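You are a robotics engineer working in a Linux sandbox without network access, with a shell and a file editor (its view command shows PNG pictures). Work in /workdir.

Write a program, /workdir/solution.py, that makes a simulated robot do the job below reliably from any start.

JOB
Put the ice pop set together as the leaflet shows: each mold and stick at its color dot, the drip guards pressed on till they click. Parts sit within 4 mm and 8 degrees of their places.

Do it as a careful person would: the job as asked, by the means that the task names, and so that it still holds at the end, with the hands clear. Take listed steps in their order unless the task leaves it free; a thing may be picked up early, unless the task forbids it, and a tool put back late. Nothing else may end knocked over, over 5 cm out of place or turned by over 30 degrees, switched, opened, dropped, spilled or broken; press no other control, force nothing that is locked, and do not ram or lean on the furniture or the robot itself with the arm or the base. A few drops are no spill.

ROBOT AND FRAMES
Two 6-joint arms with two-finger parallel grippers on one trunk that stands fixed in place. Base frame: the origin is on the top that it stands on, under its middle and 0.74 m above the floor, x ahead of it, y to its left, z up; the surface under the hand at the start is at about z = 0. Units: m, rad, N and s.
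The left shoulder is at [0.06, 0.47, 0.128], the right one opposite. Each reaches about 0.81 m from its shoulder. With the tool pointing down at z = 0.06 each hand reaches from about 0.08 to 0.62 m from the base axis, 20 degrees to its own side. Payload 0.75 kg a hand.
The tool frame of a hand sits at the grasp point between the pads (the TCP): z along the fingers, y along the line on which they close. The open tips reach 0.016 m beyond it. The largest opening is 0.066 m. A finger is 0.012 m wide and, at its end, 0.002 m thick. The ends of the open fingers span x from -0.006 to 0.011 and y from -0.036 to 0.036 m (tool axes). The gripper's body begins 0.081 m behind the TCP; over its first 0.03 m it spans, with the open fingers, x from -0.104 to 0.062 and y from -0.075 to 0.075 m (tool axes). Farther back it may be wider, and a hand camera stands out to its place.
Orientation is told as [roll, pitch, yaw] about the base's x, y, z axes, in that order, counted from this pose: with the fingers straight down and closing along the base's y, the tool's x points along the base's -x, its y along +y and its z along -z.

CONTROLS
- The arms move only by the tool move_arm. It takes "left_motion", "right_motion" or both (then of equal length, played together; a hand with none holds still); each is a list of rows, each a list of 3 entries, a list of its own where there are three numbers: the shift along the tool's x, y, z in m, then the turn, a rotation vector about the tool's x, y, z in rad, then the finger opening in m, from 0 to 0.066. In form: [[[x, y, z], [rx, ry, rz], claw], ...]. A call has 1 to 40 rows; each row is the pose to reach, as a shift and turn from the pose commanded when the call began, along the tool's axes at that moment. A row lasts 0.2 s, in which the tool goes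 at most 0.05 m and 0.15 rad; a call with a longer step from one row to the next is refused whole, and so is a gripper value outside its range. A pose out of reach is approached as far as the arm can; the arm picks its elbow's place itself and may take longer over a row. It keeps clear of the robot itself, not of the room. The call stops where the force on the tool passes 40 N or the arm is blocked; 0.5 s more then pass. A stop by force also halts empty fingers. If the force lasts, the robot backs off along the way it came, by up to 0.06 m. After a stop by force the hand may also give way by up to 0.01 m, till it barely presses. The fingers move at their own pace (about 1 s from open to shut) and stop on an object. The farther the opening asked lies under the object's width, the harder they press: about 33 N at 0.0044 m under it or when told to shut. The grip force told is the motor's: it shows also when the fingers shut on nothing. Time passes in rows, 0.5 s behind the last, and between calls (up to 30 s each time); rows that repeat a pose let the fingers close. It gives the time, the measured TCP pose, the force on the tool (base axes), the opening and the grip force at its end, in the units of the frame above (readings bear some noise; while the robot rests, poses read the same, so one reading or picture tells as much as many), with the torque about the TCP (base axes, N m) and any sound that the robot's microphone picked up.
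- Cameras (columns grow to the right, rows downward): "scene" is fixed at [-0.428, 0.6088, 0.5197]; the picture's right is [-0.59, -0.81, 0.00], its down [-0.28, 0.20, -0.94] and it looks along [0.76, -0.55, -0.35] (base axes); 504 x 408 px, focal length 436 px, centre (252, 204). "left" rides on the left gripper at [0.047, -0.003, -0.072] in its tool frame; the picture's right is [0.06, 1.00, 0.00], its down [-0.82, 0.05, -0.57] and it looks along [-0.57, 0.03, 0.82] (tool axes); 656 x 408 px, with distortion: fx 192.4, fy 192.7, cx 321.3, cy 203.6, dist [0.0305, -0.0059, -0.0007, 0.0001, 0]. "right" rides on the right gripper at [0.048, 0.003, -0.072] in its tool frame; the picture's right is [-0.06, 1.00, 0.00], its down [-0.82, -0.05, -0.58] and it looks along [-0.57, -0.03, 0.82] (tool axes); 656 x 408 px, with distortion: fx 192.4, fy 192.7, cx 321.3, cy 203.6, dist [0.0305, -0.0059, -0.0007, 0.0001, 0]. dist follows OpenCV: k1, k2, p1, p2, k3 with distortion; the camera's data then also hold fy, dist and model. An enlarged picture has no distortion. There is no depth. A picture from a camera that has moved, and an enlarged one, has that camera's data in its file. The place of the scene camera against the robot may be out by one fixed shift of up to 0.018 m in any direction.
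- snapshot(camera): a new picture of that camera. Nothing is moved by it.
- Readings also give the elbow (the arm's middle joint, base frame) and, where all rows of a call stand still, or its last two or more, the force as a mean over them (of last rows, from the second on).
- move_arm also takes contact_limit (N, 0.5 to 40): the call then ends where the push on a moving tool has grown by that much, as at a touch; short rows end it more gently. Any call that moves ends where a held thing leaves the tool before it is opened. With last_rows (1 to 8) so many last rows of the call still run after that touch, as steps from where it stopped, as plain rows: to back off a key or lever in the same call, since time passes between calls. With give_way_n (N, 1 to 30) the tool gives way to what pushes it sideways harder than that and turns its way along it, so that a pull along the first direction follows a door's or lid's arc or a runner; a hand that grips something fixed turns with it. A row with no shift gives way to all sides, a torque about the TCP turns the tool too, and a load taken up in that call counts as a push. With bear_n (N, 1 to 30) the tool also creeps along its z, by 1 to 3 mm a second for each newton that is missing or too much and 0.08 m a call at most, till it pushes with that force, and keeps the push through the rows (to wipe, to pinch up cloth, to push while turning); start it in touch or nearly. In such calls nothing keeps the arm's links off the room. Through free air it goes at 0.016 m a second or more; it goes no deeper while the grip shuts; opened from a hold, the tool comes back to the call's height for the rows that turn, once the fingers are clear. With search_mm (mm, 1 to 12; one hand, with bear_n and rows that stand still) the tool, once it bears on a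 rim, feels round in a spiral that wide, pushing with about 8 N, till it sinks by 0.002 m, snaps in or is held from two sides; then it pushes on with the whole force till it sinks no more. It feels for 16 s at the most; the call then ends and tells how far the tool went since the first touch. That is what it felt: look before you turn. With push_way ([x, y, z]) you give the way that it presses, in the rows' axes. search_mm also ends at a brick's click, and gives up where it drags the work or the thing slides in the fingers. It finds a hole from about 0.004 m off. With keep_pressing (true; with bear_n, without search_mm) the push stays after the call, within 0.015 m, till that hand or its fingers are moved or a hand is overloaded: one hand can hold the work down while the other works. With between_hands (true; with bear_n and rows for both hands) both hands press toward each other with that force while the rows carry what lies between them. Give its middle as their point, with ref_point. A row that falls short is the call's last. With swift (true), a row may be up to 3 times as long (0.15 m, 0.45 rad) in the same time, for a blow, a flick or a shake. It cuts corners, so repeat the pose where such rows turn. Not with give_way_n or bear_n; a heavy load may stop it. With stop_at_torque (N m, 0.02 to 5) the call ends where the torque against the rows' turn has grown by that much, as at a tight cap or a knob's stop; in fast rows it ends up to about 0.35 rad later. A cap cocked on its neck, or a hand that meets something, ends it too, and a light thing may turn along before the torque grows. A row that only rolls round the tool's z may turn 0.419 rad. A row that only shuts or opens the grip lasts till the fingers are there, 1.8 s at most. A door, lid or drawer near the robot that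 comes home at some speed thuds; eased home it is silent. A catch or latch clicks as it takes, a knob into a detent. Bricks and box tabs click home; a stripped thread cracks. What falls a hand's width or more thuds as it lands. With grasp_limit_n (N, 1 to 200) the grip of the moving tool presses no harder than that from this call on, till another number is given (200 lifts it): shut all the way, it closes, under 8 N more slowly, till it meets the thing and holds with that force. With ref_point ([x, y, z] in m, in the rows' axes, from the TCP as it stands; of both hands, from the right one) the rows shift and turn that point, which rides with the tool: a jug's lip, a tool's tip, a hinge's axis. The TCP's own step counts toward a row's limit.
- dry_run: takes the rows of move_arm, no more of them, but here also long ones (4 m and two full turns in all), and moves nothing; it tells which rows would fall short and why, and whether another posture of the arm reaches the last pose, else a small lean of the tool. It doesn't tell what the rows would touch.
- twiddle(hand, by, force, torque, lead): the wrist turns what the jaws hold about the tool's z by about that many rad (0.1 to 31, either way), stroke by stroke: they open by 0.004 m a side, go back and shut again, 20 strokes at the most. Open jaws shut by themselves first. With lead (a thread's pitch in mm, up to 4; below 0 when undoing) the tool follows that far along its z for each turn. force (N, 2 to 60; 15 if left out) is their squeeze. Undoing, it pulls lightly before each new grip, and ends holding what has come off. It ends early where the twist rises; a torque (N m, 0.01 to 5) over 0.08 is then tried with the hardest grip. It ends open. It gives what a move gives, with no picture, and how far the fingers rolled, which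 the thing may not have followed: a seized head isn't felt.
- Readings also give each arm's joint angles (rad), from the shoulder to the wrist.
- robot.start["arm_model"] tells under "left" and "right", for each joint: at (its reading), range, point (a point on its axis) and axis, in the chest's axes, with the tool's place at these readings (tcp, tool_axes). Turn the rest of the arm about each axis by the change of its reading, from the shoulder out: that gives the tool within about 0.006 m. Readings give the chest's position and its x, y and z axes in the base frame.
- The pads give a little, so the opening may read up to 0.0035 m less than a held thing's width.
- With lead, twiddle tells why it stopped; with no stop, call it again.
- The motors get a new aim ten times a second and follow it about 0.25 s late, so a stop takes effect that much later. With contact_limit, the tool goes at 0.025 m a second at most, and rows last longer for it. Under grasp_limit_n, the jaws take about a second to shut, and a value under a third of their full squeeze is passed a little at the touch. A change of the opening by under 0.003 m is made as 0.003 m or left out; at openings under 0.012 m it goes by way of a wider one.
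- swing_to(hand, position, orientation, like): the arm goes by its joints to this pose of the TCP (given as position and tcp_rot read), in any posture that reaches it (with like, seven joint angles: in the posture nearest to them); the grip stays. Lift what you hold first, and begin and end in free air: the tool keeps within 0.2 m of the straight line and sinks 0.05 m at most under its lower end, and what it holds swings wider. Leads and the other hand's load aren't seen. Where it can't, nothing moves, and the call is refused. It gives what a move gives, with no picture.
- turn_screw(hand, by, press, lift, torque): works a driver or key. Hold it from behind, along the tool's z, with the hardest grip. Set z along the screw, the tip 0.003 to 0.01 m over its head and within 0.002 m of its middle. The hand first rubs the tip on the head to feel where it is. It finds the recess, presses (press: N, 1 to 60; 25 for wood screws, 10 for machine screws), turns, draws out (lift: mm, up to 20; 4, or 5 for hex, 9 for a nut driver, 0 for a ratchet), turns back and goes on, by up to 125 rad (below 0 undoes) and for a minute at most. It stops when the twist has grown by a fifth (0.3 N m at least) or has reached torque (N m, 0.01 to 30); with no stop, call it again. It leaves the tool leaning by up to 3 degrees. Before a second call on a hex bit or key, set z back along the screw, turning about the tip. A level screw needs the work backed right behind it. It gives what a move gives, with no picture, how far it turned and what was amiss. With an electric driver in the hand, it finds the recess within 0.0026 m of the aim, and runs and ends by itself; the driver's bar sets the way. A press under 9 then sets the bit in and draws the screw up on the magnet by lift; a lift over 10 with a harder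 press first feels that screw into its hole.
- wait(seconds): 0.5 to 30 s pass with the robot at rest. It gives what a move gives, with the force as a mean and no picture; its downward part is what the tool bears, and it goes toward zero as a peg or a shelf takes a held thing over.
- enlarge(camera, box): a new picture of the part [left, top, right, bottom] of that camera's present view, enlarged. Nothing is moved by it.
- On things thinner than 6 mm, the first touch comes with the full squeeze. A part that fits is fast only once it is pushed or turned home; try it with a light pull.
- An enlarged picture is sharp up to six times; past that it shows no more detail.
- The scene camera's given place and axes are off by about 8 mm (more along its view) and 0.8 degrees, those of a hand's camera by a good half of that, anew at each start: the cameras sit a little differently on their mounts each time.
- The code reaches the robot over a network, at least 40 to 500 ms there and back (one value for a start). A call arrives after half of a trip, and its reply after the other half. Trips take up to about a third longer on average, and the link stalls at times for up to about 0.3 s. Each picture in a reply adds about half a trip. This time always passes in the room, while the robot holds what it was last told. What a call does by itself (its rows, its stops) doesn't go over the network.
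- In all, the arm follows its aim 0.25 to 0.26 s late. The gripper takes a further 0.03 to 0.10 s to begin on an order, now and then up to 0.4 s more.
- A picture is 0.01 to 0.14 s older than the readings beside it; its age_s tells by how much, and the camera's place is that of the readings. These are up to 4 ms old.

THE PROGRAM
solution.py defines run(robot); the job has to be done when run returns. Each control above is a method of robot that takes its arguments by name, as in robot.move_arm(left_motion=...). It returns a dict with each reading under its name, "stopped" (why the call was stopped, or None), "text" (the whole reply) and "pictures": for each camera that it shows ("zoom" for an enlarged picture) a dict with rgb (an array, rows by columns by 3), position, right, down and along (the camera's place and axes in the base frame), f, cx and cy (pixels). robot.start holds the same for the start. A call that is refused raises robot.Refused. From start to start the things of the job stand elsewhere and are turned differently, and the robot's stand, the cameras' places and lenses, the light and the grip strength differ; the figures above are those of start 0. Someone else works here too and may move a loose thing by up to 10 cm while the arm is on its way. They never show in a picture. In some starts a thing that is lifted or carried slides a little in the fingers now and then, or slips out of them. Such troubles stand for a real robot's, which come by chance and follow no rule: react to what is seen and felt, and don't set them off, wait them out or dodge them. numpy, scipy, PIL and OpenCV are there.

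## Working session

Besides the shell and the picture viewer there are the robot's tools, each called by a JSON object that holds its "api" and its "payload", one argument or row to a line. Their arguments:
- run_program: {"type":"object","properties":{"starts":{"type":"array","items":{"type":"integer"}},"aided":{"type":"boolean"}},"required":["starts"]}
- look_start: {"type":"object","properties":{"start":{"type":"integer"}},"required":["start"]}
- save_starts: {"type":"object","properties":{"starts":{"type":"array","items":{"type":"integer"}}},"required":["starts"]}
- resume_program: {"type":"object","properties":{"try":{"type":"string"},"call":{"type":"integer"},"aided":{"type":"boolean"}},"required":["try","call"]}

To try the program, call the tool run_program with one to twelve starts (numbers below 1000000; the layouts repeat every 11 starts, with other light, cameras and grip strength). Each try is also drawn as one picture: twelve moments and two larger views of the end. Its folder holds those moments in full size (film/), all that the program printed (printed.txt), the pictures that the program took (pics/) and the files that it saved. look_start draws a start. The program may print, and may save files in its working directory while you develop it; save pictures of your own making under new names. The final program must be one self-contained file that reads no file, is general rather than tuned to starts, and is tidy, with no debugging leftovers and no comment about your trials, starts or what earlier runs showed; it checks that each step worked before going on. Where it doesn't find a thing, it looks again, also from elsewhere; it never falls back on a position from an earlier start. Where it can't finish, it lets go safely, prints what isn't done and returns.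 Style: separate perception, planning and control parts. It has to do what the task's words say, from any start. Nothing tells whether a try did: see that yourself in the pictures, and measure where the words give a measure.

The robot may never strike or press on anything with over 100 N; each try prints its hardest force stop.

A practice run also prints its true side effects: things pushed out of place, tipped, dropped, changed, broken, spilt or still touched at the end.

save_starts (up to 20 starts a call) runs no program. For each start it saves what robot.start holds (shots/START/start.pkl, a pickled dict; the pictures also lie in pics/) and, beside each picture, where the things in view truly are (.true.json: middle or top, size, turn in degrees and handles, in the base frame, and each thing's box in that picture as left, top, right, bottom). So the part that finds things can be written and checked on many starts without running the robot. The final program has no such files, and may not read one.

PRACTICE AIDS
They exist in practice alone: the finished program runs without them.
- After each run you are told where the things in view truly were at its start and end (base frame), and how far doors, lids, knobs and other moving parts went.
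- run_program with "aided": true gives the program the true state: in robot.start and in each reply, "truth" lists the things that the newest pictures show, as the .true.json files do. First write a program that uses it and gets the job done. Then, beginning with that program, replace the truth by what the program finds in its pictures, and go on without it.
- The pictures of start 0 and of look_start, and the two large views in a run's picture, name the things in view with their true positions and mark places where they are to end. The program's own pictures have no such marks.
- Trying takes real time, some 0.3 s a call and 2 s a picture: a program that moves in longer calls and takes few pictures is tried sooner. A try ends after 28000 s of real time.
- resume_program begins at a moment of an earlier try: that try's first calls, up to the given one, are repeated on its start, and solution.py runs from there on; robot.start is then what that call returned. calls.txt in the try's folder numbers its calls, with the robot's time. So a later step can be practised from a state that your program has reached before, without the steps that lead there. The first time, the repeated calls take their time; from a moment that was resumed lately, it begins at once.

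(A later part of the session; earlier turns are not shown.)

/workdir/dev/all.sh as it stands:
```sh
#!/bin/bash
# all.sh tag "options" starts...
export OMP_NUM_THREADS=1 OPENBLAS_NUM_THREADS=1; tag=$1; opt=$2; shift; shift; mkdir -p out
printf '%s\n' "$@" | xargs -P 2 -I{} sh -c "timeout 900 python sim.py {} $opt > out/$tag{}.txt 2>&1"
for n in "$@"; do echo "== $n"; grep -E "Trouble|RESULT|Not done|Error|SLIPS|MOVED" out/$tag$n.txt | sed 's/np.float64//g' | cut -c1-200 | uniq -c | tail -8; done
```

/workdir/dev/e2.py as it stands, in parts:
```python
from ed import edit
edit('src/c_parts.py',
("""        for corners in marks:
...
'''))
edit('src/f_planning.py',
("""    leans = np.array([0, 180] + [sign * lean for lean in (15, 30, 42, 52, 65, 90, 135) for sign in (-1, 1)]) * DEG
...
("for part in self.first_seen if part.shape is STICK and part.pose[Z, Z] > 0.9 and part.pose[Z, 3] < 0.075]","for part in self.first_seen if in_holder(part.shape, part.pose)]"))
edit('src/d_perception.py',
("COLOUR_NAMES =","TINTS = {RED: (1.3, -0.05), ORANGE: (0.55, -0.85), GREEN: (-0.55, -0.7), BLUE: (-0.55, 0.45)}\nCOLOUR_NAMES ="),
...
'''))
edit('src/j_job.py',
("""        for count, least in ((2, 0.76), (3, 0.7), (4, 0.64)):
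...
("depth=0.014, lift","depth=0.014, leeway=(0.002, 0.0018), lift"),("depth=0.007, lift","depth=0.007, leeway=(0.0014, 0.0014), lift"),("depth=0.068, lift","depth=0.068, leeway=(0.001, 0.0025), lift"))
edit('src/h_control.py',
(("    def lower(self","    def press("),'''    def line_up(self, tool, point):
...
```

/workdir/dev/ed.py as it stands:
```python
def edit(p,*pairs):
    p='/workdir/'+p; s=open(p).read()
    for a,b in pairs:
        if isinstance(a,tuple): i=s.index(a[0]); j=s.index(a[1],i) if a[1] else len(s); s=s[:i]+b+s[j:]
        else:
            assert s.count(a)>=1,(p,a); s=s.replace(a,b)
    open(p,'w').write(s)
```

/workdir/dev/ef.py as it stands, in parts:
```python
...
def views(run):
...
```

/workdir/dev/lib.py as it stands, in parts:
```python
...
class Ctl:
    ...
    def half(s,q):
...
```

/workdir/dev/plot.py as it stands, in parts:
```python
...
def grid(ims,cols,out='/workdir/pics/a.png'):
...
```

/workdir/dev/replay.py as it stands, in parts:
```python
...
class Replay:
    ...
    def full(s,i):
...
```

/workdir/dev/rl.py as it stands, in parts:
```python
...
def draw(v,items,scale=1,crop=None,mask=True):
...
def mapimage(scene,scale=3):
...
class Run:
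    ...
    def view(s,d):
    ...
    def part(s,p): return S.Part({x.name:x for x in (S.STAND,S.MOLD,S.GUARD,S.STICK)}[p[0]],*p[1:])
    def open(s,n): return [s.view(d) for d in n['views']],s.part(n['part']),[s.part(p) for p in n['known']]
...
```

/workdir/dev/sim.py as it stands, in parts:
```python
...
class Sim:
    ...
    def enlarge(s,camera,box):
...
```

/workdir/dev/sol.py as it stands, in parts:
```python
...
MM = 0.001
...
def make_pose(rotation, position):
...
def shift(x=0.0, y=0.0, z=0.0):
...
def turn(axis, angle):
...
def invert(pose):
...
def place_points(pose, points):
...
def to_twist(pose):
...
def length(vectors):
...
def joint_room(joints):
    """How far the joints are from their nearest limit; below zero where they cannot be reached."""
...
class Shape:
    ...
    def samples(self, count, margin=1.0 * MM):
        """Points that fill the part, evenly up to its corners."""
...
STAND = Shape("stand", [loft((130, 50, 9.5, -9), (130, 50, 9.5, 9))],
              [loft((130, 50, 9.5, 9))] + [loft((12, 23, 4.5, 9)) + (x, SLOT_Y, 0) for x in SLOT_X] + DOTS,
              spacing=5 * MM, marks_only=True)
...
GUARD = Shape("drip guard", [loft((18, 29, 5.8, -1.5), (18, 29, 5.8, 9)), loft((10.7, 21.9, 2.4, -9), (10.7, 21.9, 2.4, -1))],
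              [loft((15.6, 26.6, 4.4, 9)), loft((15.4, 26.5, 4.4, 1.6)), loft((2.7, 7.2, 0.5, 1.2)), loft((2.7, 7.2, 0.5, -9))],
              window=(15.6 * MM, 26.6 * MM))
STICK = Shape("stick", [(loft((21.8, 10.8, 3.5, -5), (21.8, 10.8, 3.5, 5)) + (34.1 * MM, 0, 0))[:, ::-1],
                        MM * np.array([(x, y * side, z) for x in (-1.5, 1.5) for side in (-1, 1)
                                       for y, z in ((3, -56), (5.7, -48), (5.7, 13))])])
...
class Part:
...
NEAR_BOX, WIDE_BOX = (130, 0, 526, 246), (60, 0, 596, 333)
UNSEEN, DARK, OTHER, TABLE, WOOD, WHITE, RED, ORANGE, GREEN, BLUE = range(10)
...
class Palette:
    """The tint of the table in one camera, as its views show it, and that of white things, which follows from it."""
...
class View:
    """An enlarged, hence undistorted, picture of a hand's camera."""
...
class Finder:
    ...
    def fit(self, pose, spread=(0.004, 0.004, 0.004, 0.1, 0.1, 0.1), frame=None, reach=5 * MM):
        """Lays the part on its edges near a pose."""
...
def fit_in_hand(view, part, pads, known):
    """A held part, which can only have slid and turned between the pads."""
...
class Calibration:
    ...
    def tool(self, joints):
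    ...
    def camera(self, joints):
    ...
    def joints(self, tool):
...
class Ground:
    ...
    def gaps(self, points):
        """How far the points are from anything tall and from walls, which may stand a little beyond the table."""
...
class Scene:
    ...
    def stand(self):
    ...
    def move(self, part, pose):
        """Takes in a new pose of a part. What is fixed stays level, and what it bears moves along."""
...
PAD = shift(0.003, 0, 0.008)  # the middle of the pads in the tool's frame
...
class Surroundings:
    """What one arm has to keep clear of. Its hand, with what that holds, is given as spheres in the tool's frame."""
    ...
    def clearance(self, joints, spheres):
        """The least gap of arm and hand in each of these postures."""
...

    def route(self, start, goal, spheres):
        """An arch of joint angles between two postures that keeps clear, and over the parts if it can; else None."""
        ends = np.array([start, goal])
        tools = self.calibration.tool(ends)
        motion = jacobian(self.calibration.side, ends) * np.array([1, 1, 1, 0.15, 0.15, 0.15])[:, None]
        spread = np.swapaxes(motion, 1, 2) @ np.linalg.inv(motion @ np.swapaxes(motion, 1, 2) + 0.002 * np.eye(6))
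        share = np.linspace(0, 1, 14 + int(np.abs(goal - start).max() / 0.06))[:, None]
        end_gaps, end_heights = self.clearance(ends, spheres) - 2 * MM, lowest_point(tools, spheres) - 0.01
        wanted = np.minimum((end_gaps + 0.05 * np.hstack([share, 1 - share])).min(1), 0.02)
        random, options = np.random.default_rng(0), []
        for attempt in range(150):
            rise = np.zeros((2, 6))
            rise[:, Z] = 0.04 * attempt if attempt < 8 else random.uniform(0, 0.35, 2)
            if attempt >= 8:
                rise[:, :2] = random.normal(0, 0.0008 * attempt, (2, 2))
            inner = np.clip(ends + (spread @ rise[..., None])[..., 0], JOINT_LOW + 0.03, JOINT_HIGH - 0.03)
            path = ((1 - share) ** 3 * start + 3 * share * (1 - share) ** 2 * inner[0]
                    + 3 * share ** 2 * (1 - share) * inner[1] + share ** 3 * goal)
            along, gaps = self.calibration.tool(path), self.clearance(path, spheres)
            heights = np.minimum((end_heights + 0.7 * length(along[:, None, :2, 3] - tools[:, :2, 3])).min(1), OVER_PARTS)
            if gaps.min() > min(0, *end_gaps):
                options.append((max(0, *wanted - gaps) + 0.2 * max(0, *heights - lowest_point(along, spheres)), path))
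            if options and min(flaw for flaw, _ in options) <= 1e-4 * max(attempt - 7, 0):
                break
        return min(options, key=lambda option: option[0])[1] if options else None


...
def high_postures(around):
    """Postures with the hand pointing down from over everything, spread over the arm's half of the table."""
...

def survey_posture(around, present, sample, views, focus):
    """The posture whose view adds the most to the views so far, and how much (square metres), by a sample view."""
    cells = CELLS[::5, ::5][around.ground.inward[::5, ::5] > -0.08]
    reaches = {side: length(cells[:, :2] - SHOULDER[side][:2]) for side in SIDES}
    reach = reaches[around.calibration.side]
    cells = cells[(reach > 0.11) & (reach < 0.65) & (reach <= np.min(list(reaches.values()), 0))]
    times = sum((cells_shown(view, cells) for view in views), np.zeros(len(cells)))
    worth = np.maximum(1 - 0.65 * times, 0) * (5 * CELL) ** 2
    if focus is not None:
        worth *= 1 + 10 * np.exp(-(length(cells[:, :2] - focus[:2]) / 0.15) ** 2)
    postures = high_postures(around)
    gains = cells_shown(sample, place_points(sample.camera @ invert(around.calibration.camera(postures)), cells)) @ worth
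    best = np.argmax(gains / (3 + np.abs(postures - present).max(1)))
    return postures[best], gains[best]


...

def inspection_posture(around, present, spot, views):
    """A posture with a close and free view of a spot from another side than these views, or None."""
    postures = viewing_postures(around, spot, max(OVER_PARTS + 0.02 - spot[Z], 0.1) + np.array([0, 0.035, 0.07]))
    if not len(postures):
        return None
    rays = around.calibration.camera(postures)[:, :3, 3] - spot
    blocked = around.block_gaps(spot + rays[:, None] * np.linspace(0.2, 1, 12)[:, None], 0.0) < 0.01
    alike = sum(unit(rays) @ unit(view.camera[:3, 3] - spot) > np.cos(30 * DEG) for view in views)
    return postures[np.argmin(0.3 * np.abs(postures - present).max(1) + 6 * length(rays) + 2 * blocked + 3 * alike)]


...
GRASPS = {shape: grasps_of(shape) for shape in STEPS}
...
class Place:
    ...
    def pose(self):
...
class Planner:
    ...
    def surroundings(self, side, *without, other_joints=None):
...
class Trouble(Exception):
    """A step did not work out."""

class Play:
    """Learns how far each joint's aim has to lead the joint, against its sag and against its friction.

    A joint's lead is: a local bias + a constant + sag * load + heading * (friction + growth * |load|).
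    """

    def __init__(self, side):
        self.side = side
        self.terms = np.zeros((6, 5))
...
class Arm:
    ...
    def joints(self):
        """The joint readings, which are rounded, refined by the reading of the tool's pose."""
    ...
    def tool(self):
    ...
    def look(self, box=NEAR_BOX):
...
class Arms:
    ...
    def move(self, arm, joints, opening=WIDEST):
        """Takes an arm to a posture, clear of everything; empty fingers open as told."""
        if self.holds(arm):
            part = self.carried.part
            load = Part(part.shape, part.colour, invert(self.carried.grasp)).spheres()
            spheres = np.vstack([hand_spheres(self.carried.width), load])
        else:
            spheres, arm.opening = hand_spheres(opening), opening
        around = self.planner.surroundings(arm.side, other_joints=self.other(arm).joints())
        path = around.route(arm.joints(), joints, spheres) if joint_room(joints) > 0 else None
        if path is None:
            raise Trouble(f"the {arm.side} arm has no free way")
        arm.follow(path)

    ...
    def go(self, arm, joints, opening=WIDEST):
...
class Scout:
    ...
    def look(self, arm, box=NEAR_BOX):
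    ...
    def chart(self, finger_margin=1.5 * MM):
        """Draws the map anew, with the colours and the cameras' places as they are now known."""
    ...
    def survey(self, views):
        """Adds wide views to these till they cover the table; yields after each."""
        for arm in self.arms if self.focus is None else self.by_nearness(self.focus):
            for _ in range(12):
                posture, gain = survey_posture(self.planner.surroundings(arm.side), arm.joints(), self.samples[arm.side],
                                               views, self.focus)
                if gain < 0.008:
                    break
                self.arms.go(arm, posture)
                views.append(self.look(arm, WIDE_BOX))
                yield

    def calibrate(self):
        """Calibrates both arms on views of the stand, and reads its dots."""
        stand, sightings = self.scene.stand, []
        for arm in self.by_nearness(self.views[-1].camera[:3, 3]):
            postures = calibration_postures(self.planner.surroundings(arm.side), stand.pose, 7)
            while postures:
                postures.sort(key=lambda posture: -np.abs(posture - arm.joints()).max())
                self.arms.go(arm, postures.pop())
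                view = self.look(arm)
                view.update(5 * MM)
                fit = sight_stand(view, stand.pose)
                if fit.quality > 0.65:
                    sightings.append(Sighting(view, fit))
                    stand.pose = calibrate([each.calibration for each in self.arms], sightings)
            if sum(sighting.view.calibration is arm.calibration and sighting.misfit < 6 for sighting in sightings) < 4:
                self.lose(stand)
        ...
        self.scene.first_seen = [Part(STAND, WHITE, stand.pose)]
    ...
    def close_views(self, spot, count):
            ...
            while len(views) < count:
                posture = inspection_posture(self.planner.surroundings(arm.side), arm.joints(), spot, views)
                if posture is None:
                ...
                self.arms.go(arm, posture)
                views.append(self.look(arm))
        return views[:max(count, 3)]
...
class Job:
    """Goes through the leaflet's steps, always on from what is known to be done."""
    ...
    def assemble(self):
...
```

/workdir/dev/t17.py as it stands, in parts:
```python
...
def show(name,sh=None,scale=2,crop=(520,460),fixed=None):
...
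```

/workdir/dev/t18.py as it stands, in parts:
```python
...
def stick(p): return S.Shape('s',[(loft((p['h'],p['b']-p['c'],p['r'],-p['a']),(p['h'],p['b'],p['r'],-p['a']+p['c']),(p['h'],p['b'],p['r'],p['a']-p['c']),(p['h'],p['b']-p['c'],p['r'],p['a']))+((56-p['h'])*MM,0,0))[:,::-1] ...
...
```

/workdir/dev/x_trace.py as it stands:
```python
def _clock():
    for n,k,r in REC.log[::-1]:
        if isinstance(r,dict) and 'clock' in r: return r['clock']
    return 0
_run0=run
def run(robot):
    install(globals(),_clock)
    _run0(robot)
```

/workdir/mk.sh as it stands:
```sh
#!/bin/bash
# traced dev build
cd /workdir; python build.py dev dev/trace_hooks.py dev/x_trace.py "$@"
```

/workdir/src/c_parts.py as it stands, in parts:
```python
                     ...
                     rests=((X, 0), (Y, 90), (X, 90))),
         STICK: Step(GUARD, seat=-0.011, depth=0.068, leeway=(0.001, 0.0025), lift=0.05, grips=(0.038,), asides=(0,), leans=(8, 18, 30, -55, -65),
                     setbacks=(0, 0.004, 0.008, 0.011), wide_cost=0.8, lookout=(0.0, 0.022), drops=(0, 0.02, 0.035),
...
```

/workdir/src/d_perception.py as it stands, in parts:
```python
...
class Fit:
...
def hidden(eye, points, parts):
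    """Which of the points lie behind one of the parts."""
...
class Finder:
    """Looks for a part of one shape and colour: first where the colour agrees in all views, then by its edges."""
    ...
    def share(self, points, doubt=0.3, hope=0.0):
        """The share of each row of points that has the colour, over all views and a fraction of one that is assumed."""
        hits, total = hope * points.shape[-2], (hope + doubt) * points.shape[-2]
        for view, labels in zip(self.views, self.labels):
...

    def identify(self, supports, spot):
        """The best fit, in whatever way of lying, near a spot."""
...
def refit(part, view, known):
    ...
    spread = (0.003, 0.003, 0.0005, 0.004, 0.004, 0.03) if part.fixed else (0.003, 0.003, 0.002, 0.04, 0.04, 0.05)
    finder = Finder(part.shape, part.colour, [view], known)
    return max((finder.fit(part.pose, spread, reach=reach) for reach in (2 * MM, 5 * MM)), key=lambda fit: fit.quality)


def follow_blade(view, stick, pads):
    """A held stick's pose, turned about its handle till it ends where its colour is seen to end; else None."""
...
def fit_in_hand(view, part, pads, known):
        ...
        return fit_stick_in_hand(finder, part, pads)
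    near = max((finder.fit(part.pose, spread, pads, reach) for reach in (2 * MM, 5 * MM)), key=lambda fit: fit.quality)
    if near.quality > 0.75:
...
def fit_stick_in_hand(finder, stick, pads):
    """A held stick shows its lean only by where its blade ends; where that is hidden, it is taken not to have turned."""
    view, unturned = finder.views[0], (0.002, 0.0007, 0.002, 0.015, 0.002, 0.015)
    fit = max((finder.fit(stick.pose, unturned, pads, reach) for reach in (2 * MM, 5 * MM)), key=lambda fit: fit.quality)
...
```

```bash
cd /workdir/dev; export OMP_NUM_THREADS=1 OPENBLAS_NUM_THREADS=1; head -20 out/a0.txt | cut -c1-170; head -8 out/a6.txt| cut -c1-170; grep -B8 -A6 "HIT left load stand" out/a4.txt | cut -c1-170; cat > t43.py <<'EOF'
import sim,sol as S,numpy as np,sys,traceback
from sol import *
s=sim.Sim(int(sys.argv[1])); job=S.Job(s)
old=Surroundings.route
def route(self,start,goal,sp):
    r=old(self,start,goal,sp)
    if r is None:
        print('no route',start,goal,self.clearance(np.array([start,goal]),sp),self.calibration.tool(np.array([start,goal]))[:,:3,3]); 
        P=np.linspace(start,goal,20); print(self.clearance(P,sp)); H=place_points(self.calibration.tool(P),sp[:,:3]); print((self.ground.gaps(H)-sp[:,3]).min(1)); traceback.print_stack(limit=6)
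        import rl; from plot import grid; grid([rl.mapimage(job.scene)],1,'/workdir/pics/a.png'); sys.exit()
    return r
Surroundings.route=route
job.assemble()
EOF
python t43.py 0 | cut -c1-200; python t43.py 6 | cut -c1-200
```

```text
 116 mapped 16 views 
 129 identify stand at 241 -50 9: 237 -57 -1 tilt 2 q0.97 f0.98 a0.76 c0.99 n528 views 1 
 129   stand q0.97 f0.98 a0.76 n529 
 129 identify stand at 241 -50 9: 238 -66 0 tilt 3 q0.66 f0.94 a0.54 c1.00 n293 views 1 
 129   stand q0.95 f0.97 a0.56 n433 
 135   stand q0.97 f0.97 a0.75 n531 
 143   stand q0.98 f0.98 a0.74 n500 
 153   stand q0.94 f0.98 a0.50 n382 
 159   stand q0.98 f0.96 a0.74 n568 
 168   stand q0.96 f0.96 a0.69 n486 
 176   stand q0.97 f0.96 a0.68 n465 
 185   stand q0.97 f0.96 a0.71 n480 
 185   misfits 0.3 1.0 0.4 0.4 0.6 0.5 0.3 
 202   stand q0.64 f0.86 a0.55 n318 
 208   stand q0.51 f0.85 a0.62 n226 
 217   stand q0.98 f0.97 a0.75 n604 
 224   stand q0.97 f0.98 a0.71 n471 
 232   stand q0.96 f0.95 a0.69 n411 
Trouble: the left arm has no free way.
 244   stand q0.96 f0.97 a0.70 n490 
Trouble: the left arm has no free way.
Trouble: the left arm has no free way.
Trouble: the left arm has no free way.
Trouble: the left arm has no free way.
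Trouble: the left arm has no free way.
Trouble: the left arm has no free way.
Trouble: the left arm has no free way.
Trouble: the left arm has no free way.
 441   refit stand q0.88 f0.95 a0.62 n287 d 0.2 -0.2 0.1 deg 0.1 0.1 -0.0 
 451   in hand q0.96 f0.99 a0.72 n64 d 0.0 -0.0 0.0 deg -0.0 0.0 0.1 
 457   in hand q0.96 f0.99 a0.68 n54 d -0.0 0.0 -0.0 deg 0.0 0.0 0.0 
   [sim  458] seated blue mold [-0.  -0.2  0.3] tilt 0.1
 464   refit blue mold q0.92 f0.99 a0.73 n111 d -0.0 0.1 -0.5 deg -0.0 -0.0 -0.0 
 464 plan orange mold slot 1 left w50 grasp-tilt 42 cost 2.7  
 476   refit orange mold q0.90 f0.99 a0.74 n130 d -0.1 0.1 0.4 deg 0.1 0.2 -0.5 
   [sim  482] left grips orange mold [0.238 0.081 0.026] w 48 off 0.5 lean 26
   [sim  482] HIT left load stand -7.8 mm
 497   in hand q0.94 f0.99 a0.73 n99 d -0.2 -0.6 0.1 deg -0.3 0.2 0.4 
 497   refit stand q0.95 f0.96 a0.38 n102 d -0.0 0.2 0.1 deg 0.0 0.0 -0.0 
 507   in hand q0.82 f0.75 a0.51 n86 d -0.3 -0.0 0.1 deg 0.1 -0.0 -0.2 
 514   in hand q0.87 f0.96 a0.41 n39 d 0.8 -0.0 -0.0 deg -0.1 -0.4 0.0 
   [sim  514] seated orange mold [ 0.7 -0.2  0.3] tilt 0.4
 520   refit orange mold q0.91 f0.98 a0.48 n88 d -0.4 -0.1 -0.3 deg 0.0 -0.0 0.0 
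no route [-1.693  0.781  0.594  0.678  1.799 -0.497] [-0.678  0.494  1.189 -0.659  1.548 -1.679] [0.028 0.03 ] [[ 0.12  -0.078  0.188]
 [ 0.367  0.07   0.174]]
[ 0.028  0.017  0.001 -0.019 -0.04  -0.051 -0.052 -0.056 -0.06  -0.059 -0.056 -0.055 -0.044 -0.031 -0.022 -0.006  0.003  0.013  0.025  0.03 ]
[ 0.037  0.017  0.001 -0.019 -0.04  -0.051 -0.052 -0.056 -0.06  -0.059 -0.056 -0.055 -0.044 -0.031 -0.022 -0.006  0.003  0.013  0.025  0.038]
no route [-2.667 -0.455  1.717 -0.     1.879  1.26 ] [ 1.74  -0.455  1.717  0.     1.879 -2.187] [0.028 0.021] [[-0.125  0.375  0.315]
 [ 0.025  0.675  0.315]]
[ 0.028  0.027  0.024  0.025  0.03   0.03   0.03   0.03   0.03   0.013 -0.05  -0.09  -0.117 -0.118 -0.104 -0.102 -0.091 -0.052 -0.018  0.021]
[ 0.028  0.028  0.041  0.053  0.08   0.114  0.147  0.127  0.081  0.013 -0.05  -0.09  -0.117 -0.118 -0.104 -0.102 -0.091 -0.052 -0.018  0.021]  File "/workdir/dev/sol.py", line 2037, in assemble
    if self.planner.troubles >= self.MOST_TROUBLES or not self.advance():
  File "/workdir/dev/sol.py", line 1999, in advance
    self.scout.calibrate()
  File "/workdir/dev/sol.py", line 1732, in calibrate
    self.arms.go(arm, postures.pop())
  File "/workdir/dev/sol.py", line 1665, in go
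    self.move(arm, joints, opening)
  File "/workdir/dev/sol.py", line 1654, in move
    path = around.route(arm.joints(), joints, spheres) if joint_room(joints) > 0 else None
  File "/workdir/dev/t43.py", line 9, in route
    P=np.linspace(start,goal,20); print(self.clearance(P,sp)); H=place_points(self.calibration.tool(P),sp[:,:3]); print((self.ground.gaps(H)-sp[:,3]).min(1)); traceback.print_stack(limit=6)
  File "/workdir/dev/sol.py", line 1994, in advance
    self.scout.map_table()
  File "/workdir/dev/sol.py", line 1707, in map_table
    for _ in self.survey(list(self.views)):
  File "/workdir/dev/sol.py", line 1721, in survey
    self.arms.go(arm, posture)
  File "/workdir/dev/sol.py", line 1665, in go
    self.move(arm, joints, opening)
  File "/workdir/dev/sol.py", line 1654, in move
    path = around.route(arm.joints(), joints, spheres) if joint_room(joints) > 0 else None
  File "/workdir/dev/t43.py", line 9, in route
    P=np.linspace(start,goal,20); print(self.clearance(P,sp)); H=place_points(self.calibration.tool(P),sp[:,:3]); print((self.ground.gaps(H)-sp[:,3]).min(1)); traceback.print_stack(limit=6)
```

```bash
cd /workdir/dev; cat > e3.py <<'EOF'
from ed import edit
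edit('src/f_planning.py',
("""    def route(self, start, goal, spheres):
        \"\"\"An arch of joint angles between two postures that keeps clear, and over the parts if it can; else None.\"\"\"
""","""    def route(self, start, goal, spheres):
        \"\"\"Joint angles that lead from one posture to another and keep clear, by way of a third if need be; else None.\"\"\"
        path = self.arch(start, goal, spheres, 80)
        if path is None:
            stops = high_postures(self)
            for stop in stops[np.argsort(length(stops - start) + length(stops - goal))][:60:4]:
                legs = [self.arch(start, stop, spheres, 12), self.arch(stop, goal, spheres, 12)]
                if legs[0] is not None and legs[1] is not None:
                    return np.vstack(legs)
        return path

    def arch(self, start, goal, spheres, attempts):
        \"\"\"An arch of joint angles between two postures that keeps clear, and over the parts if it can; else None.\"\"\"
"""),
("for attempt in range(150):","for attempt in range(attempts):"),
("0.0008 * attempt","0.0014 * attempt"),("<= 1e-4 * max","<= 2e-4 * max"),
('''def survey_posture(around, present, sample, views, focus):
    """The posture whose view adds the most to the views so far, and how much (square metres), by a sample view."""''',
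'''def survey_postures(around, present, sample, views, focus):
    """The postures whose views add much to the views so far, the best first; a sample view tells what they show."""'''),
("""    best = np.argmax(gains / (3 + np.abs(postures - present).max(1)))
    return postures[best], gains[best]
""","""    order = np.argsort(-gains / (3 + np.abs(postures - present).max(1)))
    return postures[order[gains[order] > 0.008]]
"""),
('''def inspection_posture(around, present, spot, views):
    """A posture with a close and free view of a spot from another side than these views, or None."""''','''def inspection_postures(around, present, spot, views):
    """Postures with a close and free view of a spot from another side than these views, the best first."""'''),
("""    if not len(postures):
        return None
    rays""","""    if not len(postures):
        return postures
    rays"""),
("postures[np.argmin(0.3 * np.abs(postures - present)","postures[np.argsort(0.3 * np.abs(postures - present)"))
edit('src/h_control.py',
('''class Play:''','''class NoWay(Trouble):
    """An arm cannot get to a posture."""


class Play:'''),
('raise Trouble(f"the {arm.side} arm has no free way")','raise NoWay(f"the {arm.side} arm has no free way")'),
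("""        self.move(arm, joints, opening)
""",'''        self.move(arm, joints, opening)

    def go_to_any(self, arm, postures):
        """Takes an arm to the first of these postures that it can get to; tells whether there was one."""
        for _ in range(4):
            if len(postures):
                try:
                    self.go(arm, postures[0])
                    return True
                except NoWay:
                    postures = postures[np.abs(postures - postures[0])[:, :3].max(1) > 0.4]
        return False
'''))
edit('src/j_job.py',
(("                posture, gain = survey_posture(","                views.append(self.look(arm, WIDE"),"""                around = self.planner.surroundings(arm.side)
                if not self.arms.go_to_any(arm, survey_postures(around, arm.joints(), self.samples[arm.side], views, self.focus)):
                    break
"""),
("""                self.arms.go(arm, postures.pop())
""","""                if not self.arms.go_to_any(arm, postures.pop()[None]):
                    continue
"""),
(("                posture = inspection_posture(","                views.append(self.look(arm))"),"""                if not self.arms.go_to_any(arm, inspection_postures(self.planner.surroundings(arm.side), arm.joints(), spot, views)):
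                    break
"""),
("""        stand, sightings = self.scene.stand, []
""","""        stand, sightings = self.scene.stand, []
        self.scene.first_seen = [Part(STAND, WHITE, stand.pose)]
        self.chart(5 * MM)
"""))
EOF
python e3.py; cd ..; python build.py; cd dev; export OMP_NUM_THREADS=1 OPENBLAS_NUM_THREADS=1; cat > t44.py <<'EOF'
"""in-hand accuracy of sticks in the stand-in"""
import sim,sol as S,numpy as np,sys,rl
from sol import *
from plot import grid
s=sim.Sim(4); rng=np.random.default_rng(0); h='right'; cal=s.cal[h]; cal.palette=Palette(); ims=[]
st=[p for p in s.parts if p.shape is STICK]; g=[p for p in s.parts if p.shape is GUARD][0]; g.pose=shift(.25,-.1,.096); s.stand.pose=shift(.25,-.1,.009)
for w,G,C in GRASPS[STICK]:
  for gi in np.flatnonzero(np.abs(C-C.min())<.3)[::2][:8]:
    E=[]
    for k in range(6):
        p=st[k%4]; grasp=G[gi]; T=shift(.25,-.1,.085+.068+.022)@turn(Z,np.pi*0)@grasp
        if not joint_room(cal.joints(T))>0: T=shift(.25,-.1,.085+.068+.022)@turn(Z,np.pi)@grasp
        if not joint_room(cal.joints(T))>0: continue
        s.q[h]=cal.joints(T); s.open[h]=w; pads=T@PAD; old=p.pose; f=1 if k<4 else 3
        p.pose=pads@shift(rng.normal(0,.001*f),rng.normal(0,.0004),rng.normal(0,.001*f))@turn(Y,rng.normal(0,.025*f))@invert(pads)@T@invert(grasp)
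        v=View(s.enlarge(h,NEAR_BOX)['pictures']['zoom'],cal,s.q[h],w-.001); fit=fit_in_hand(v,Part(STICK,p.colour,T@invert(grasp)),pads,[])
        e=invert(p.pose@shift(z=-.056))@fit.pose@shift(z=-.056); t=to_twist(e); E.append('q%.2f %s %.1f'%(fit.quality,(t[:3]*1000).round(1),np.degrees(length(t[3:5])))); p.pose=old
        if k==0: ims.append(rl.draw(v,[(STICK,fit.pose)],1,(220,408)))
    print(w,round(np.degrees(np.arcsin(-G[gi][2,0]))),' | '.join(E))
grid(ims,6,'/workdir/pics/a.png')
EOF
python t44.py
```

```text
2090 lines
0.01 8 q0.82 [-0.1 -1.  -1.1] 1.3 | q0.88 [-0.   0.4 -1.1] 0.4 | q0.86 [-0.  -0.3 -1.1] 0.8 | q0.81 [ 0.   0.1 -0.9] 0.5 | q0.88 [-0.   0.1 -0.5] 0.3 | q0.88 [-0.1  0.3 -1.1] 0.5
0.01 18 q0.86 [ 0.  -0.3 -0.8] 0.8 | q0.86 [-0.   0.2 -0.8] 0.5 | q0.88 [ 0.   0.2 -0.6] 0.4 | q0.88 [ 0.   0.3 -0.6] 0.3 | q0.88 [-0.   0.2 -0.6] 0.6 | q0.88 [ 0.   1.1 -1.7] 1.4
0.01 30 q0.89 [ 0.   0.3 -0.3] 0.2 | q0.87 [-0.  -0.5 -0.2] 0.6 | q0.91 [ 0.   0.7 -1.1] 1.5 | q0.85 [ 0.   0.7 -0.7] 1.0 | q0.89 [ 0.   0.1 -0.3] 0.5 | q0.88 [ 0.   0.7 -1.5] 3.1
0.01 -55 q0.87 [-0.1  0.3 -0.8] 0.6 | q0.83 [ 0.1  0.4 -2.2] 0.9 | q0.88 [-0.2  0.2 -1.4] 0.7 | q0.66 [0.1 1.9 2.6] 1.2 | q0.74 [-0.1  0.5  1.7] 0.4 | q0.73 [-0.1  1.   1.1] 0.7
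0.01 -65 q0.00 [-0.2 -4.5 -0.6] 2.0 | q0.00 [ 0.4 -2.5 -0.5] 1.5 | q0.00 [-0.5  1.2 -1.1] 0.9 | q0.00 [ 0.2 -1.2  1.8] 0.2 | q0.00 [ 0.1 -3.5  1.1] 3.3 | q0.70 [-0.  -0.5  1.2] 5.5
0.01 8 q0.83 [-0.  -0.4 -1.6] 1.0 | q0.86 [-0.   0.2 -1.3] 0.6 | q0.87 [-0.  -0.3 -1.3] 0.9 | q0.86 [ 0.  -0.  -1.2] 0.7 | q0.82 [ 0.1  2.8 -7.4] 1.0 | q0.87 [-0.   0.2 -1.2] 0.5
0.01 18 q0.85 [ 0.1  0.3 -0.9] 0.5 | q0.86 [-0.   0.5 -0.8] 0.4 | q0.89 [-0.   0.4 -0.3] 0.0 | q0.86 [ 0.   0.4 -0.6] 0.3 | q0.81 [ 0.1  1.  -2.4] 1.5 | q0.79 [-0.  -1.   3.6] 3.2
0.01 30 q0.89 [ 0.   0.3 -0.5] 0.4 | q0.87 [-0.   0.4 -0.5] 0.3 | q0.89 [-0.   0.4 -0.6] 0.5 | q0.87 [ 0.1  0.7 -0.7] 0.8 | q0.87 [ 0.   0.2 -0.5] 0.9 | q0.89 [ 0.   0.6 -0.5] 0.1
0.0216 8 q0.65 [ 0.1 -0.  -0.2] 1.9 | q0.90 [ 0.6 -0.  -0.7] 0.0 | q0.75 [ 1.5 -0.1 -3.6] 0.4 | q0.79 [ 1.9 -0.  -5.7] 1.9 | q0.66 [-0.5  0.1  1.9] 2.7 | q0.76 [ 2.2 -0.  -4.6] 1.4
0.0216 18 q0.92 [ 0.4 -0.  -0.9] 0.6 | q0.90 [ 0.7  0.  -1. ] 0.4 | q0.92 [ 0.6 -0.1 -0.9] 0.3 | q0.77 [ 1.8 -0.1 -3.9] 2.2 | q0.77 [ 1.7  0.1 -4. ] 0.6 | q0.77 [ 3.6 -0.  -7.3] 4.2
0.0216 30 q0.92 [ 0.6 -0.  -0.8] 0.5 | q0.91 [ 0.4  0.  -0.6] 0.5 | q0.93 [ 0.5 -0.1 -0.6] 0.4 | q0.86 [ 1.  -0.  -1.3] 1.2 | q0.86 [ 1.7 -0.  -2.2] 1.4 | q0.85 [ 1.  -0.1 -1.4] 1.6
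0.0216 -55 q0.85 [-0.1 -0.  -1.7] 0.5 | q0.60 [ 0.1 -0.   1.9] 1.4 | q0.87 [-0.2 -0.  -1.7] 0.4 | q0.90 [-0.6 -0.1 -1.1] 0.1 | q0.88 [ 0.   0.  -0.5] 0.2 | q0.53 [ 0.4 -0.1  2.4] 5.3
0.0216 -65 q0.00 [-4.7 -0.3  0.2] 2.1 | q0.89 [-0.9 -0.  -1.7] 0.4 | q0.89 [-0.7  0.  -1.4] 0.3 | q0.00 [-7.9 -0.3 -0.5] 5.4 | q0.00 [-4.6  0.  -0.8] 2.7 | q0.00 [-3.9 -0.2 -0.4] 2.0
0.0216 8 q0.90 [ 0.7 -0.  -1.3] 0.2 | q0.90 [ 0.6 -0.1 -0.7] 0.1 | q0.92 [ 0.7 -0.  -1.3] 0.3 | q0.90 [ 0.8 -0.  -1.7] 0.3 | q0.56 [-0.4 -0.5  3. ] 3.6 | q0.79 [ 2.   0.2 -5.3] 1.6
0.0216 18 q0.90 [ 0.9  0.  -1.5] 0.4 | q0.91 [ 0.8  0.1 -1.1] 0.4 | q0.91 [ 0.7  0.  -1.1] 0.4 | q0.87 [ 0.5  0.1 -1.3] 0.7 | q0.92 [ 0.8 -0.  -1.4] 0.5 | q0.90 [ 0.6  0.1 -1.2] 0.6
0.0216 30 q0.90 [ 0.7  0.  -0.8] 0.5 | q0.92 [ 0.7 -0.  -0.9] 0.5 | q0.91 [ 0.7 -0.  -0.8] 0.5 | q0.92 [ 0.7  0.  -0.9] 0.5 | q0.90 [ 0.5 -0.  -0.9] 0.9 | q0.93 [ 0.6 -0.  -0.6] 0.3
```

View /workdir/pics/a.png

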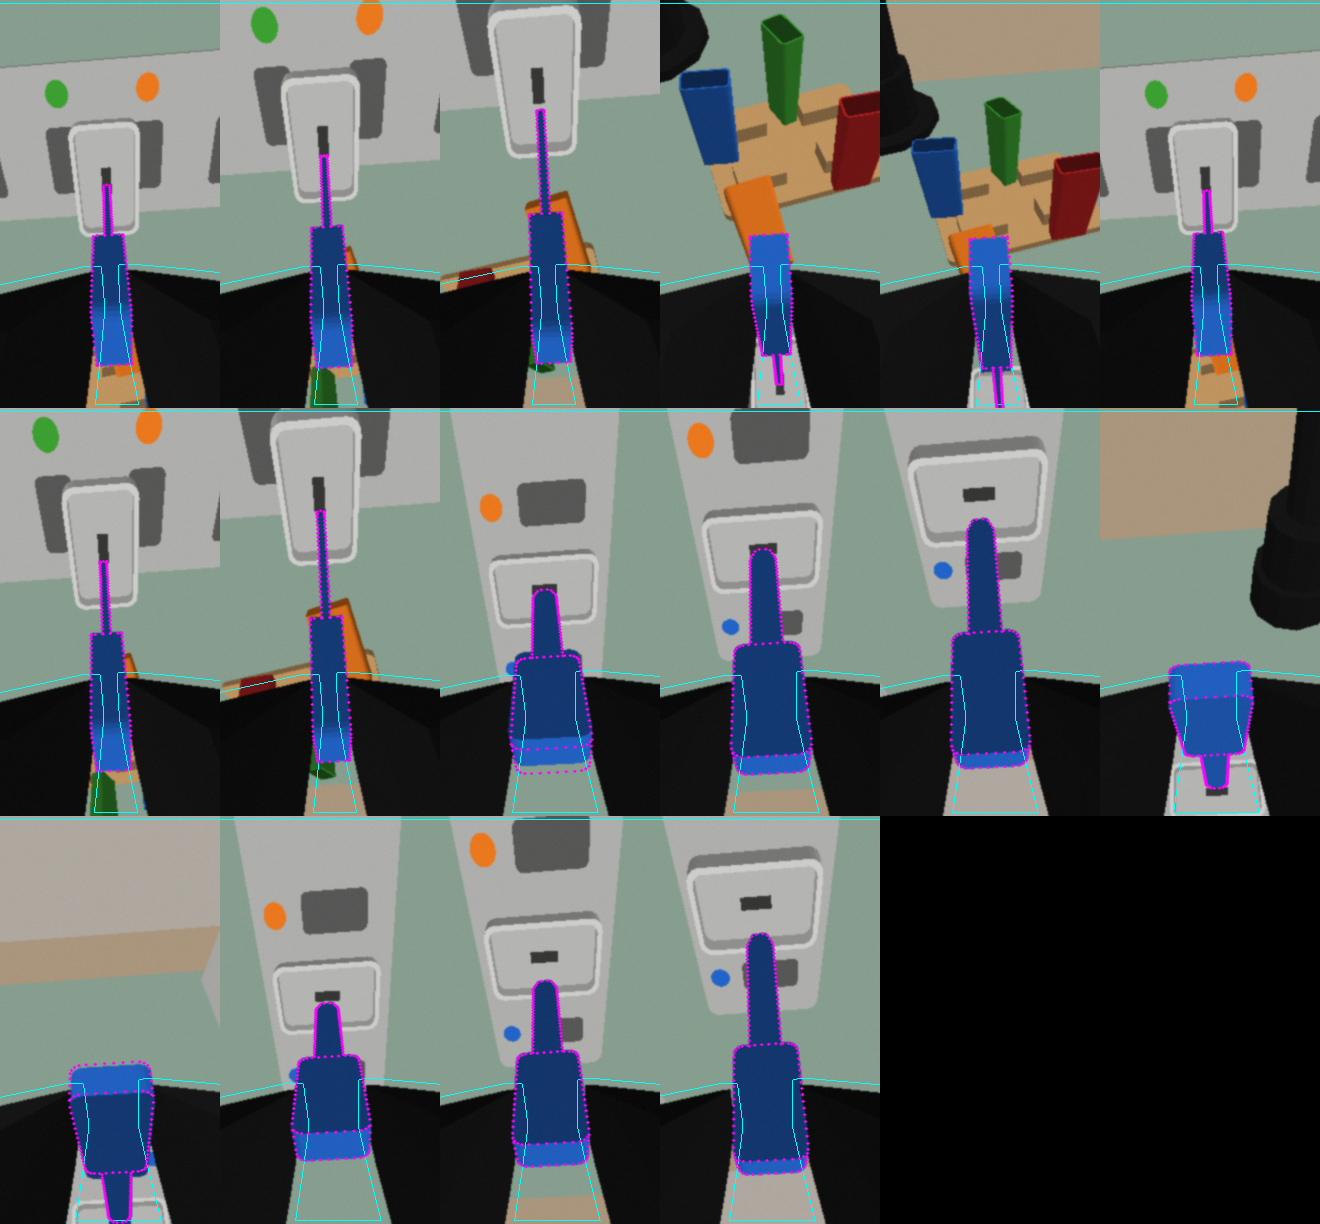

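```bash
cd /workdir/dev; cat > e4.py <<'EOF'
from ed import edit
edit('src/d_perception.py',
(("    view, unturned = finder.views[0]",None),'''    view, eye = finder.views[0], finder.views[0].camera[:3, 3]
    if hidden(eye, place_points(stick.pose, STICK.pieces[1][:1]), finder.known)[0]:
        return finder.best_fit(stick.pose, (0.002, 0.0007, 0.002, 0.015, 0.002, 0.015), pads)
    fit = finder.fit(stick.pose, (1e-4, 0.0007, 1e-4, 0.015, 0.001, 0.015), pads, 2 * MM)
    for _ in range(2):
        pose = follow_blade(view, replace(stick, pose=fit.pose), pads)
        if pose is None:
            return Fit(stick.pose)
        tip = (pose @ shift(z=-STICK.half[Z]))[:3, 3]
        x, _, z = (tip - eye) @ pads[:3, :3]
        along_ray = make_pose(pads[:3, :3], tip) @ turn(Y, np.arctan2(x, z))
        fit = finder.best_fit(pose, (0.0003, 0.0007, 0.003, 0.015, 0.03, 0.015), along_ray)
    return fit
'''),
("    def identify(self",'''    def best_fit(self, pose, spread, frame=None):
        """The better of a fit that stays near a pose and one that looks farther."""
        return max((self.fit(pose, spread, frame, reach) for reach in (2 * MM, 5 * MM)), key=lambda fit: fit.quality)

    def identify(self'''),
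("""    finder = Finder(part.shape, part.colour, [view], known)
    return max((finder.fit(part.pose, spread, reach=reach) for reach in (2 * MM, 5 * MM)), key=lambda fit: fit.quality)
""","""    return Finder(part.shape, part.colour, [view], known).best_fit(part.pose, spread)
"""),
("near = max((finder.fit(part.pose, spread, pads, reach) for reach in (2 * MM, 5 * MM)), key=lambda fit: fit.quality)","near = finder.best_fit(part.pose, spread, pads)"))
edit('src/c_parts.py',("leans=(8, 18, 30, -55, -65)","leans=(12, 20, 30, -53, -58)"))
EOF
python e4.py; cd ..; ./mk.sh; cd dev; export OMP_NUM_THREADS=1 OPENBLAS_NUM_THREADS=1; python t44.py; timeout 500 ./all.sh a "" 6 0
```

```text
2096 lines
0.01 12 q0.84 [-0.  -0.1 -0.9] 0.6 | q0.87 [ 0.   0.  -0.9] 0.6 | q0.84 [ 0.   0.1 -1. ] 0.5 | q0.87 [ 0.   0.3 -0.8] 0.4 | q0.86 [-0.   0.  -0.8] 0.6 | q0.88 [-0.   0.  -0.8] 0.6
0.01 20 q0.87 [ 0.1 -0.5 -0.7] 1.0 | q0.86 [ 0.   0.2 -0.4] 0.2 | q0.86 [ 0.1 -0.  -0.6] 0.6 | q0.87 [ 0.  -0.  -0.5] 0.5 | q0.86 [-0.  -0.2 -0.3] 0.5 | q0.90 [-0.   0.4 -0.5] 0.2
0.01 30 q0.88 [ 0.   0.1 -0.2] 0.2 | q0.87 [-0.  -0.4 -0.3] 0.7 | q0.90 [-0.   0.2 -0.4] 0.4 | q0.87 [0.  0.2 0. ] 0.1 | q0.89 [ 0.  -0.1 -0.1] 0.4 | q0.90 [-0.  -0.  -0.2] 0.3
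0.01 -53 q0.86 [-0.   1.  -1.8] 1.3 | q0.86 [ 0.   0.1 -1.5] 0.5 | q0.87 [-0.1  0.9 -1.9] 1.2 | q0.75 [-0.   0.3 -1.8] 0.8 | q0.79 [ 0.3  0.1 -1.4] 0.5 | q0.80 [-0.1  0.1 -1.4] 0.5
0.01 -58 q0.85 [-0.1  0.5 -1.5] 1.1 | q0.85 [ 0.   0.5 -1.2] 0.8 | q0.82 [-0.   0.8 -1.5] 1.1 | q0.79 [-0.   0.5 -1.4] 0.9 | q0.85 [-0.1  0.9 -1.3] 1.2 | q0.00 [ 0.3 12.8 -1.5] 5.0
0.01 12 q0.84 [ 0.  -0.1 -1.3] 0.7 | q0.85 [-0.   0.  -0.9] 0.5 | q0.88 [ 0.  -0.1 -1.1] 0.7 | q0.89 [-0.   0.1 -0.8] 0.4 | q0.82 [-0.1  2.8 -7.2] 5.1 | q0.88 [ 0.   0.2 -1. ] 0.5
0.01 20 q0.85 [ 0.1 -0.  -0.6] 0.6 | q0.86 [ 0.   0.5 -0.5] 0.1 | q0.88 [-0.   0.2 -0.5] 0.2 | q0.86 [ 0.   0.2 -0.2] 0.1 | q0.86 [-0.  -0.2 -0.4] 0.4 | q0.87 [-0.   0.4 -0.9] 0.2
0.01 30 q0.88 [ 0.   0.1 -0.4] 0.4 | q0.88 [-0.   0.3 -0.4] 0.2 | q0.90 [-0.   0.2 -0.4] 0.4 | q0.88 [ 0.   0.3 -0.1] 0.1 | q0.90 [ 0.  -0.1 -0.2] 0.5 | q0.89 [ 0.   0.4 -0.5] 0.1
0.0216 12 q0.88 [ 0.3  0.  -0.9] 0.4 | q0.90 [ 0.6 -0.  -0.9] 0.1 | q0.90 [ 0.6  0.  -0.9] 0.2 | q0.90 [ 0.6 -0.1 -0.8] 0.1 | q0.88 [ 0.5 -0.  -0.8] 0.4 | q0.90 [ 0.6  0.1 -0.8] 0.2
0.0216 20 q0.90 [ 0.3  0.  -0.8] 0.5 | q0.93 [ 0.6 -0.  -0.9] 0.3 | q0.93 [ 0.6  0.  -0.8] 0.3 | q0.91 [ 0.6 -0.  -0.9] 0.3 | q0.92 [ 0.5 -0.  -0.9] 0.3 | q0.75 [  4.9  -0.1 -10.3] 5.6
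0.0216 30 q0.92 [ 0.5 -0.  -0.6] 0.4 | q0.91 [ 0.3 -0.  -0.6] 0.5 | q0.93 [ 0.5 -0.1 -0.6] 0.4 | q0.91 [ 0.6  0.  -0.7] 0.5 | q0.91 [ 0.4  0.  -0.3] 0.4 | q0.92 [ 0.5 -0.  -0.6] 0.4
0.0216 -53 q0.84 [-0.2 -0.  -2.1] 0.6 | q0.88 [-0.5 -0.  -1.3] 0.1 | q0.82 [-0.  -0.  -2.1] 0.6 | q0.85 [-0.4 -0.  -1.2] 0.1 | q0.88 [-0.  -0.  -1.5] 0.5 | q0.58 [0.7 0.1 3.2] 8.4
0.0216 -58 q0.88 [-0.1 -0.1 -1.8] 0.7 | q0.90 [-0.4  0.  -1.1] 0.2 | q0.87 [-0.5 -0.  -1.1] 0.1 | q0.89 [-0.5  0.  -1.2] 0.3 | q0.80 [ 0.7 -0.  -2.5] 1.6 | q0.90 [-0.3 -0.  -1.7] 0.5
0.0216 12 q0.89 [ 0.5  0.  -1.1] 0.3 | q0.92 [ 0.7 -0.  -1. ] 0.2 | q0.89 [ 0.5 -0.  -1.1] 0.3 | q0.90 [ 0.7 -0.  -1.1] 0.2 | q0.88 [ 0.5  0.  -1.3] 0.3 | q0.91 [ 0.7 -0.  -1.3] 0.2
0.0216 20 q0.91 [ 0.6 -0.  -1. ] 0.3 | q0.91 [ 0.7 -0.  -1. ] 0.4 | q0.93 [ 0.5 -0.1 -0.8] 0.4 | q0.90 [ 0.4 -0.  -1. ] 0.6 | q0.87 [ 0.6  0.2 -1.1] 0.5 | q0.91 [ 0.4 -0.  -1. ] 0.6
0.0216 30 q0.91 [ 0.5  0.  -0.6] 0.3 | q0.93 [ 0.6 -0.  -0.7] 0.3 | q0.91 [ 0.5 -0.  -0.7] 0.4 | q0.93 [ 0.6  0.  -0.7] 0.4 | q0.91 [ 0.3  0.  -0.6] 0.6 | q0.93 [ 0.6 -0.  -0.7] 0.5
== 6
      1 RESULT good 0/12 clock 84 pics 13 calls 14 hits {} real 18 s (sim 2)
      1 ValueError: operands could not be broadcast together with remapped shapes [original->remapped]: (806,1,0,4,4)->(806,1,0,newaxis,newaxis) (12,4,4)->(12,newaxis,newaxis)  and requested shape (4,4)
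== 0
      1 RESULT good 12/12 clock 1105 pics 120 calls 303 hits {'left load table': (-0.6), 'right load table': (-0.5)} real 96 s (sim 21)
```

```bash
cd /workdir/dev; tail -32 out/a6.txt | cut -c1-220
```

```text
  84 mapped 13 views 
RESULT good 0/12 clock 84 pics 13 calls 14 hits {} real 18 s (sim 2)
Traceback (most recent call last):
  File "/workdir/dev/sim.py", line 165, in <module>
    try: S.run(sim)
         ~~~~~^^^^^
  File "/workdir/dev/sol.py", line 2093, in run
    job.assemble()
    ~~~~~~~~~~~~^^
  File "/workdir/dev/sol.py", line 2068, in assemble
    if self.planner.troubles >= self.MOST_TROUBLES or not self.advance():
                                                          ~~~~~~~~~~~~^^
  File "/workdir/dev/sol.py", line 2028, in advance
    return self.scout.find(STAND, WHITE)
           ~~~~~~~~~~~~~~~^^^^^^^^^^^^^^
  File "/workdir/dev/sol.py", line 1829, in find
    if self.take_in(shape, colour, spot):
       ~~~~~~~~~~~~^^^^^^^^^^^^^^^^^^^^^
  File "/workdir/dev/sol.py", line 1834, in take_in
    pose = self.examine(shape, colour, spot)
  File "/workdir/dev/sol.py", line 1801, in examine
    spots = Finder(shape, colour, views, self.scene.parts).spots(near)
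  File "/workdir/dev/sol.py", line 739, in spots
    centres, spots = self.guesses(supports, 200, 30)[:, :3, 3], []
                     ~~~~~~~~~~~~^^^^^^^^^^^^^^^^^^^
  File "/workdir/dev/sol.py", line 730, in guesses
    poses.append((shift(*centres.T)[:, None] @ turn(Z, yaws) @ shift(*-middle) @ rest).reshape(-1, 4, 4))
                  ~~~~~~~~~~~~~~~~~~~~~~~~~~~^~~~~~~~~~~~~~~
ValueError: operands could not be broadcast together with remapped shapes [original->remapped]: (806,1,0,4,4)->(806,1,0,newaxis,newaxis) (12,4,4)->(12,newaxis,newaxis)  and requested shape (4,4)
```

```bash
cd /workdir/dev; python - <<'EOF'
from ed import edit
edit('src/d_perception.py',("hits, total = hope * points.shape[-2], (hope + doubt) * points.shape[-2]","count = np.full(points.shape[:-2], points.shape[-2])\n        hits, total = hope * count, (hope + doubt) * count"))
EOF
cd ..; ./mk.sh; cd dev; timeout 570 ./all.sh a "" 6 10 1 7; head -30 out/a6.txt | cut -c1-150
```

```text
2097 lines
== 6
     25 Trouble: the left arm stopped: out of reach.
      1 Not done: the stand was not found.
      1 RESULT good 0/12 clock 172 pics 18 calls 71 hits {} real 29 s (sim 2)
== 10
      1 RESULT good 12/12 clock 1135 pics 120 calls 315 hits {'left load table': (-0.4)} real 107 s (sim 22)
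== 1
     10 Trouble: the green stick does not show well in the hand.
     15 Trouble: the orange stick does not show well in the hand.
      1 Not done: no stick sits at the red dot; no stick sits at the orange dot; no stick sits at the green dot; no stick sits at the blue dot.
      1 RESULT good 8/12 clock 1273 pics 141 calls 372 hits {'left load table': (-0.5)} real 137 s (sim 25)
== 7
      1 Trouble: the views of the stand do not agree.
      1 RESULT good 12/12 clock 1236 pics 141 calls 327 hits {'left load table': (-0.5), 'right load table': (-1.6)} real 158 s (sim 26)
  84 mapped 13 views 
  99 identify stand at -240 574 9: -248 621 9 tilt 4 q0.25 f0.99 a0.43 c0.78 n105 views 1 
  99   stand q0.26 f0.99 a0.43 n107 
  99 identify stand at -240 574 9: -237 588 9 tilt 3 q0.20 f0.89 a0.52 c0.62 n102 views 1 
  99   stand q0.20 f0.91 a0.53 n103 
 113 identify stand at -230 589 9: -234 612 9 tilt 1 q0.02 f0.99 a0.54 c0.69 n9 views 1 
 113   stand q0.21 f0.90 a0.44 n104 
 113 identify stand at -230 589 9: -215 650 9 tilt 4 q0.22 f0.99 a0.57 c0.71 n92 views 1 
 113   stand q0.24 f0.99 a0.51 n98 
 113 identify stand at -230 589 9: -230 589 9 tilt 0 q0.00 f0.00 a0.00 n0 views 1 
 113   stand q0.20 f0.58 a0.14 n103 
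   [sim  124] short
Trouble: the left arm stopped: out of reach.
   [sim  126] short
Trouble: the left arm stopped: out of reach.
   [sim  128] short
Trouble: the left arm stopped: out of reach.
   [sim  129] short
Trouble: the left arm stopped: out of reach.
   [sim  131] short
Trouble: the left arm stopped: out of reach.
   [sim  133] short
Trouble: the left arm stopped: out of reach.
   [sim  135] short
Trouble: the left arm stopped: out of reach.
   [sim  137] short
Trouble: the left arm stopped: out of reach.
   [sim  138] short
Trouble: the left arm stopped: out of reach.
   [sim  140] short
```

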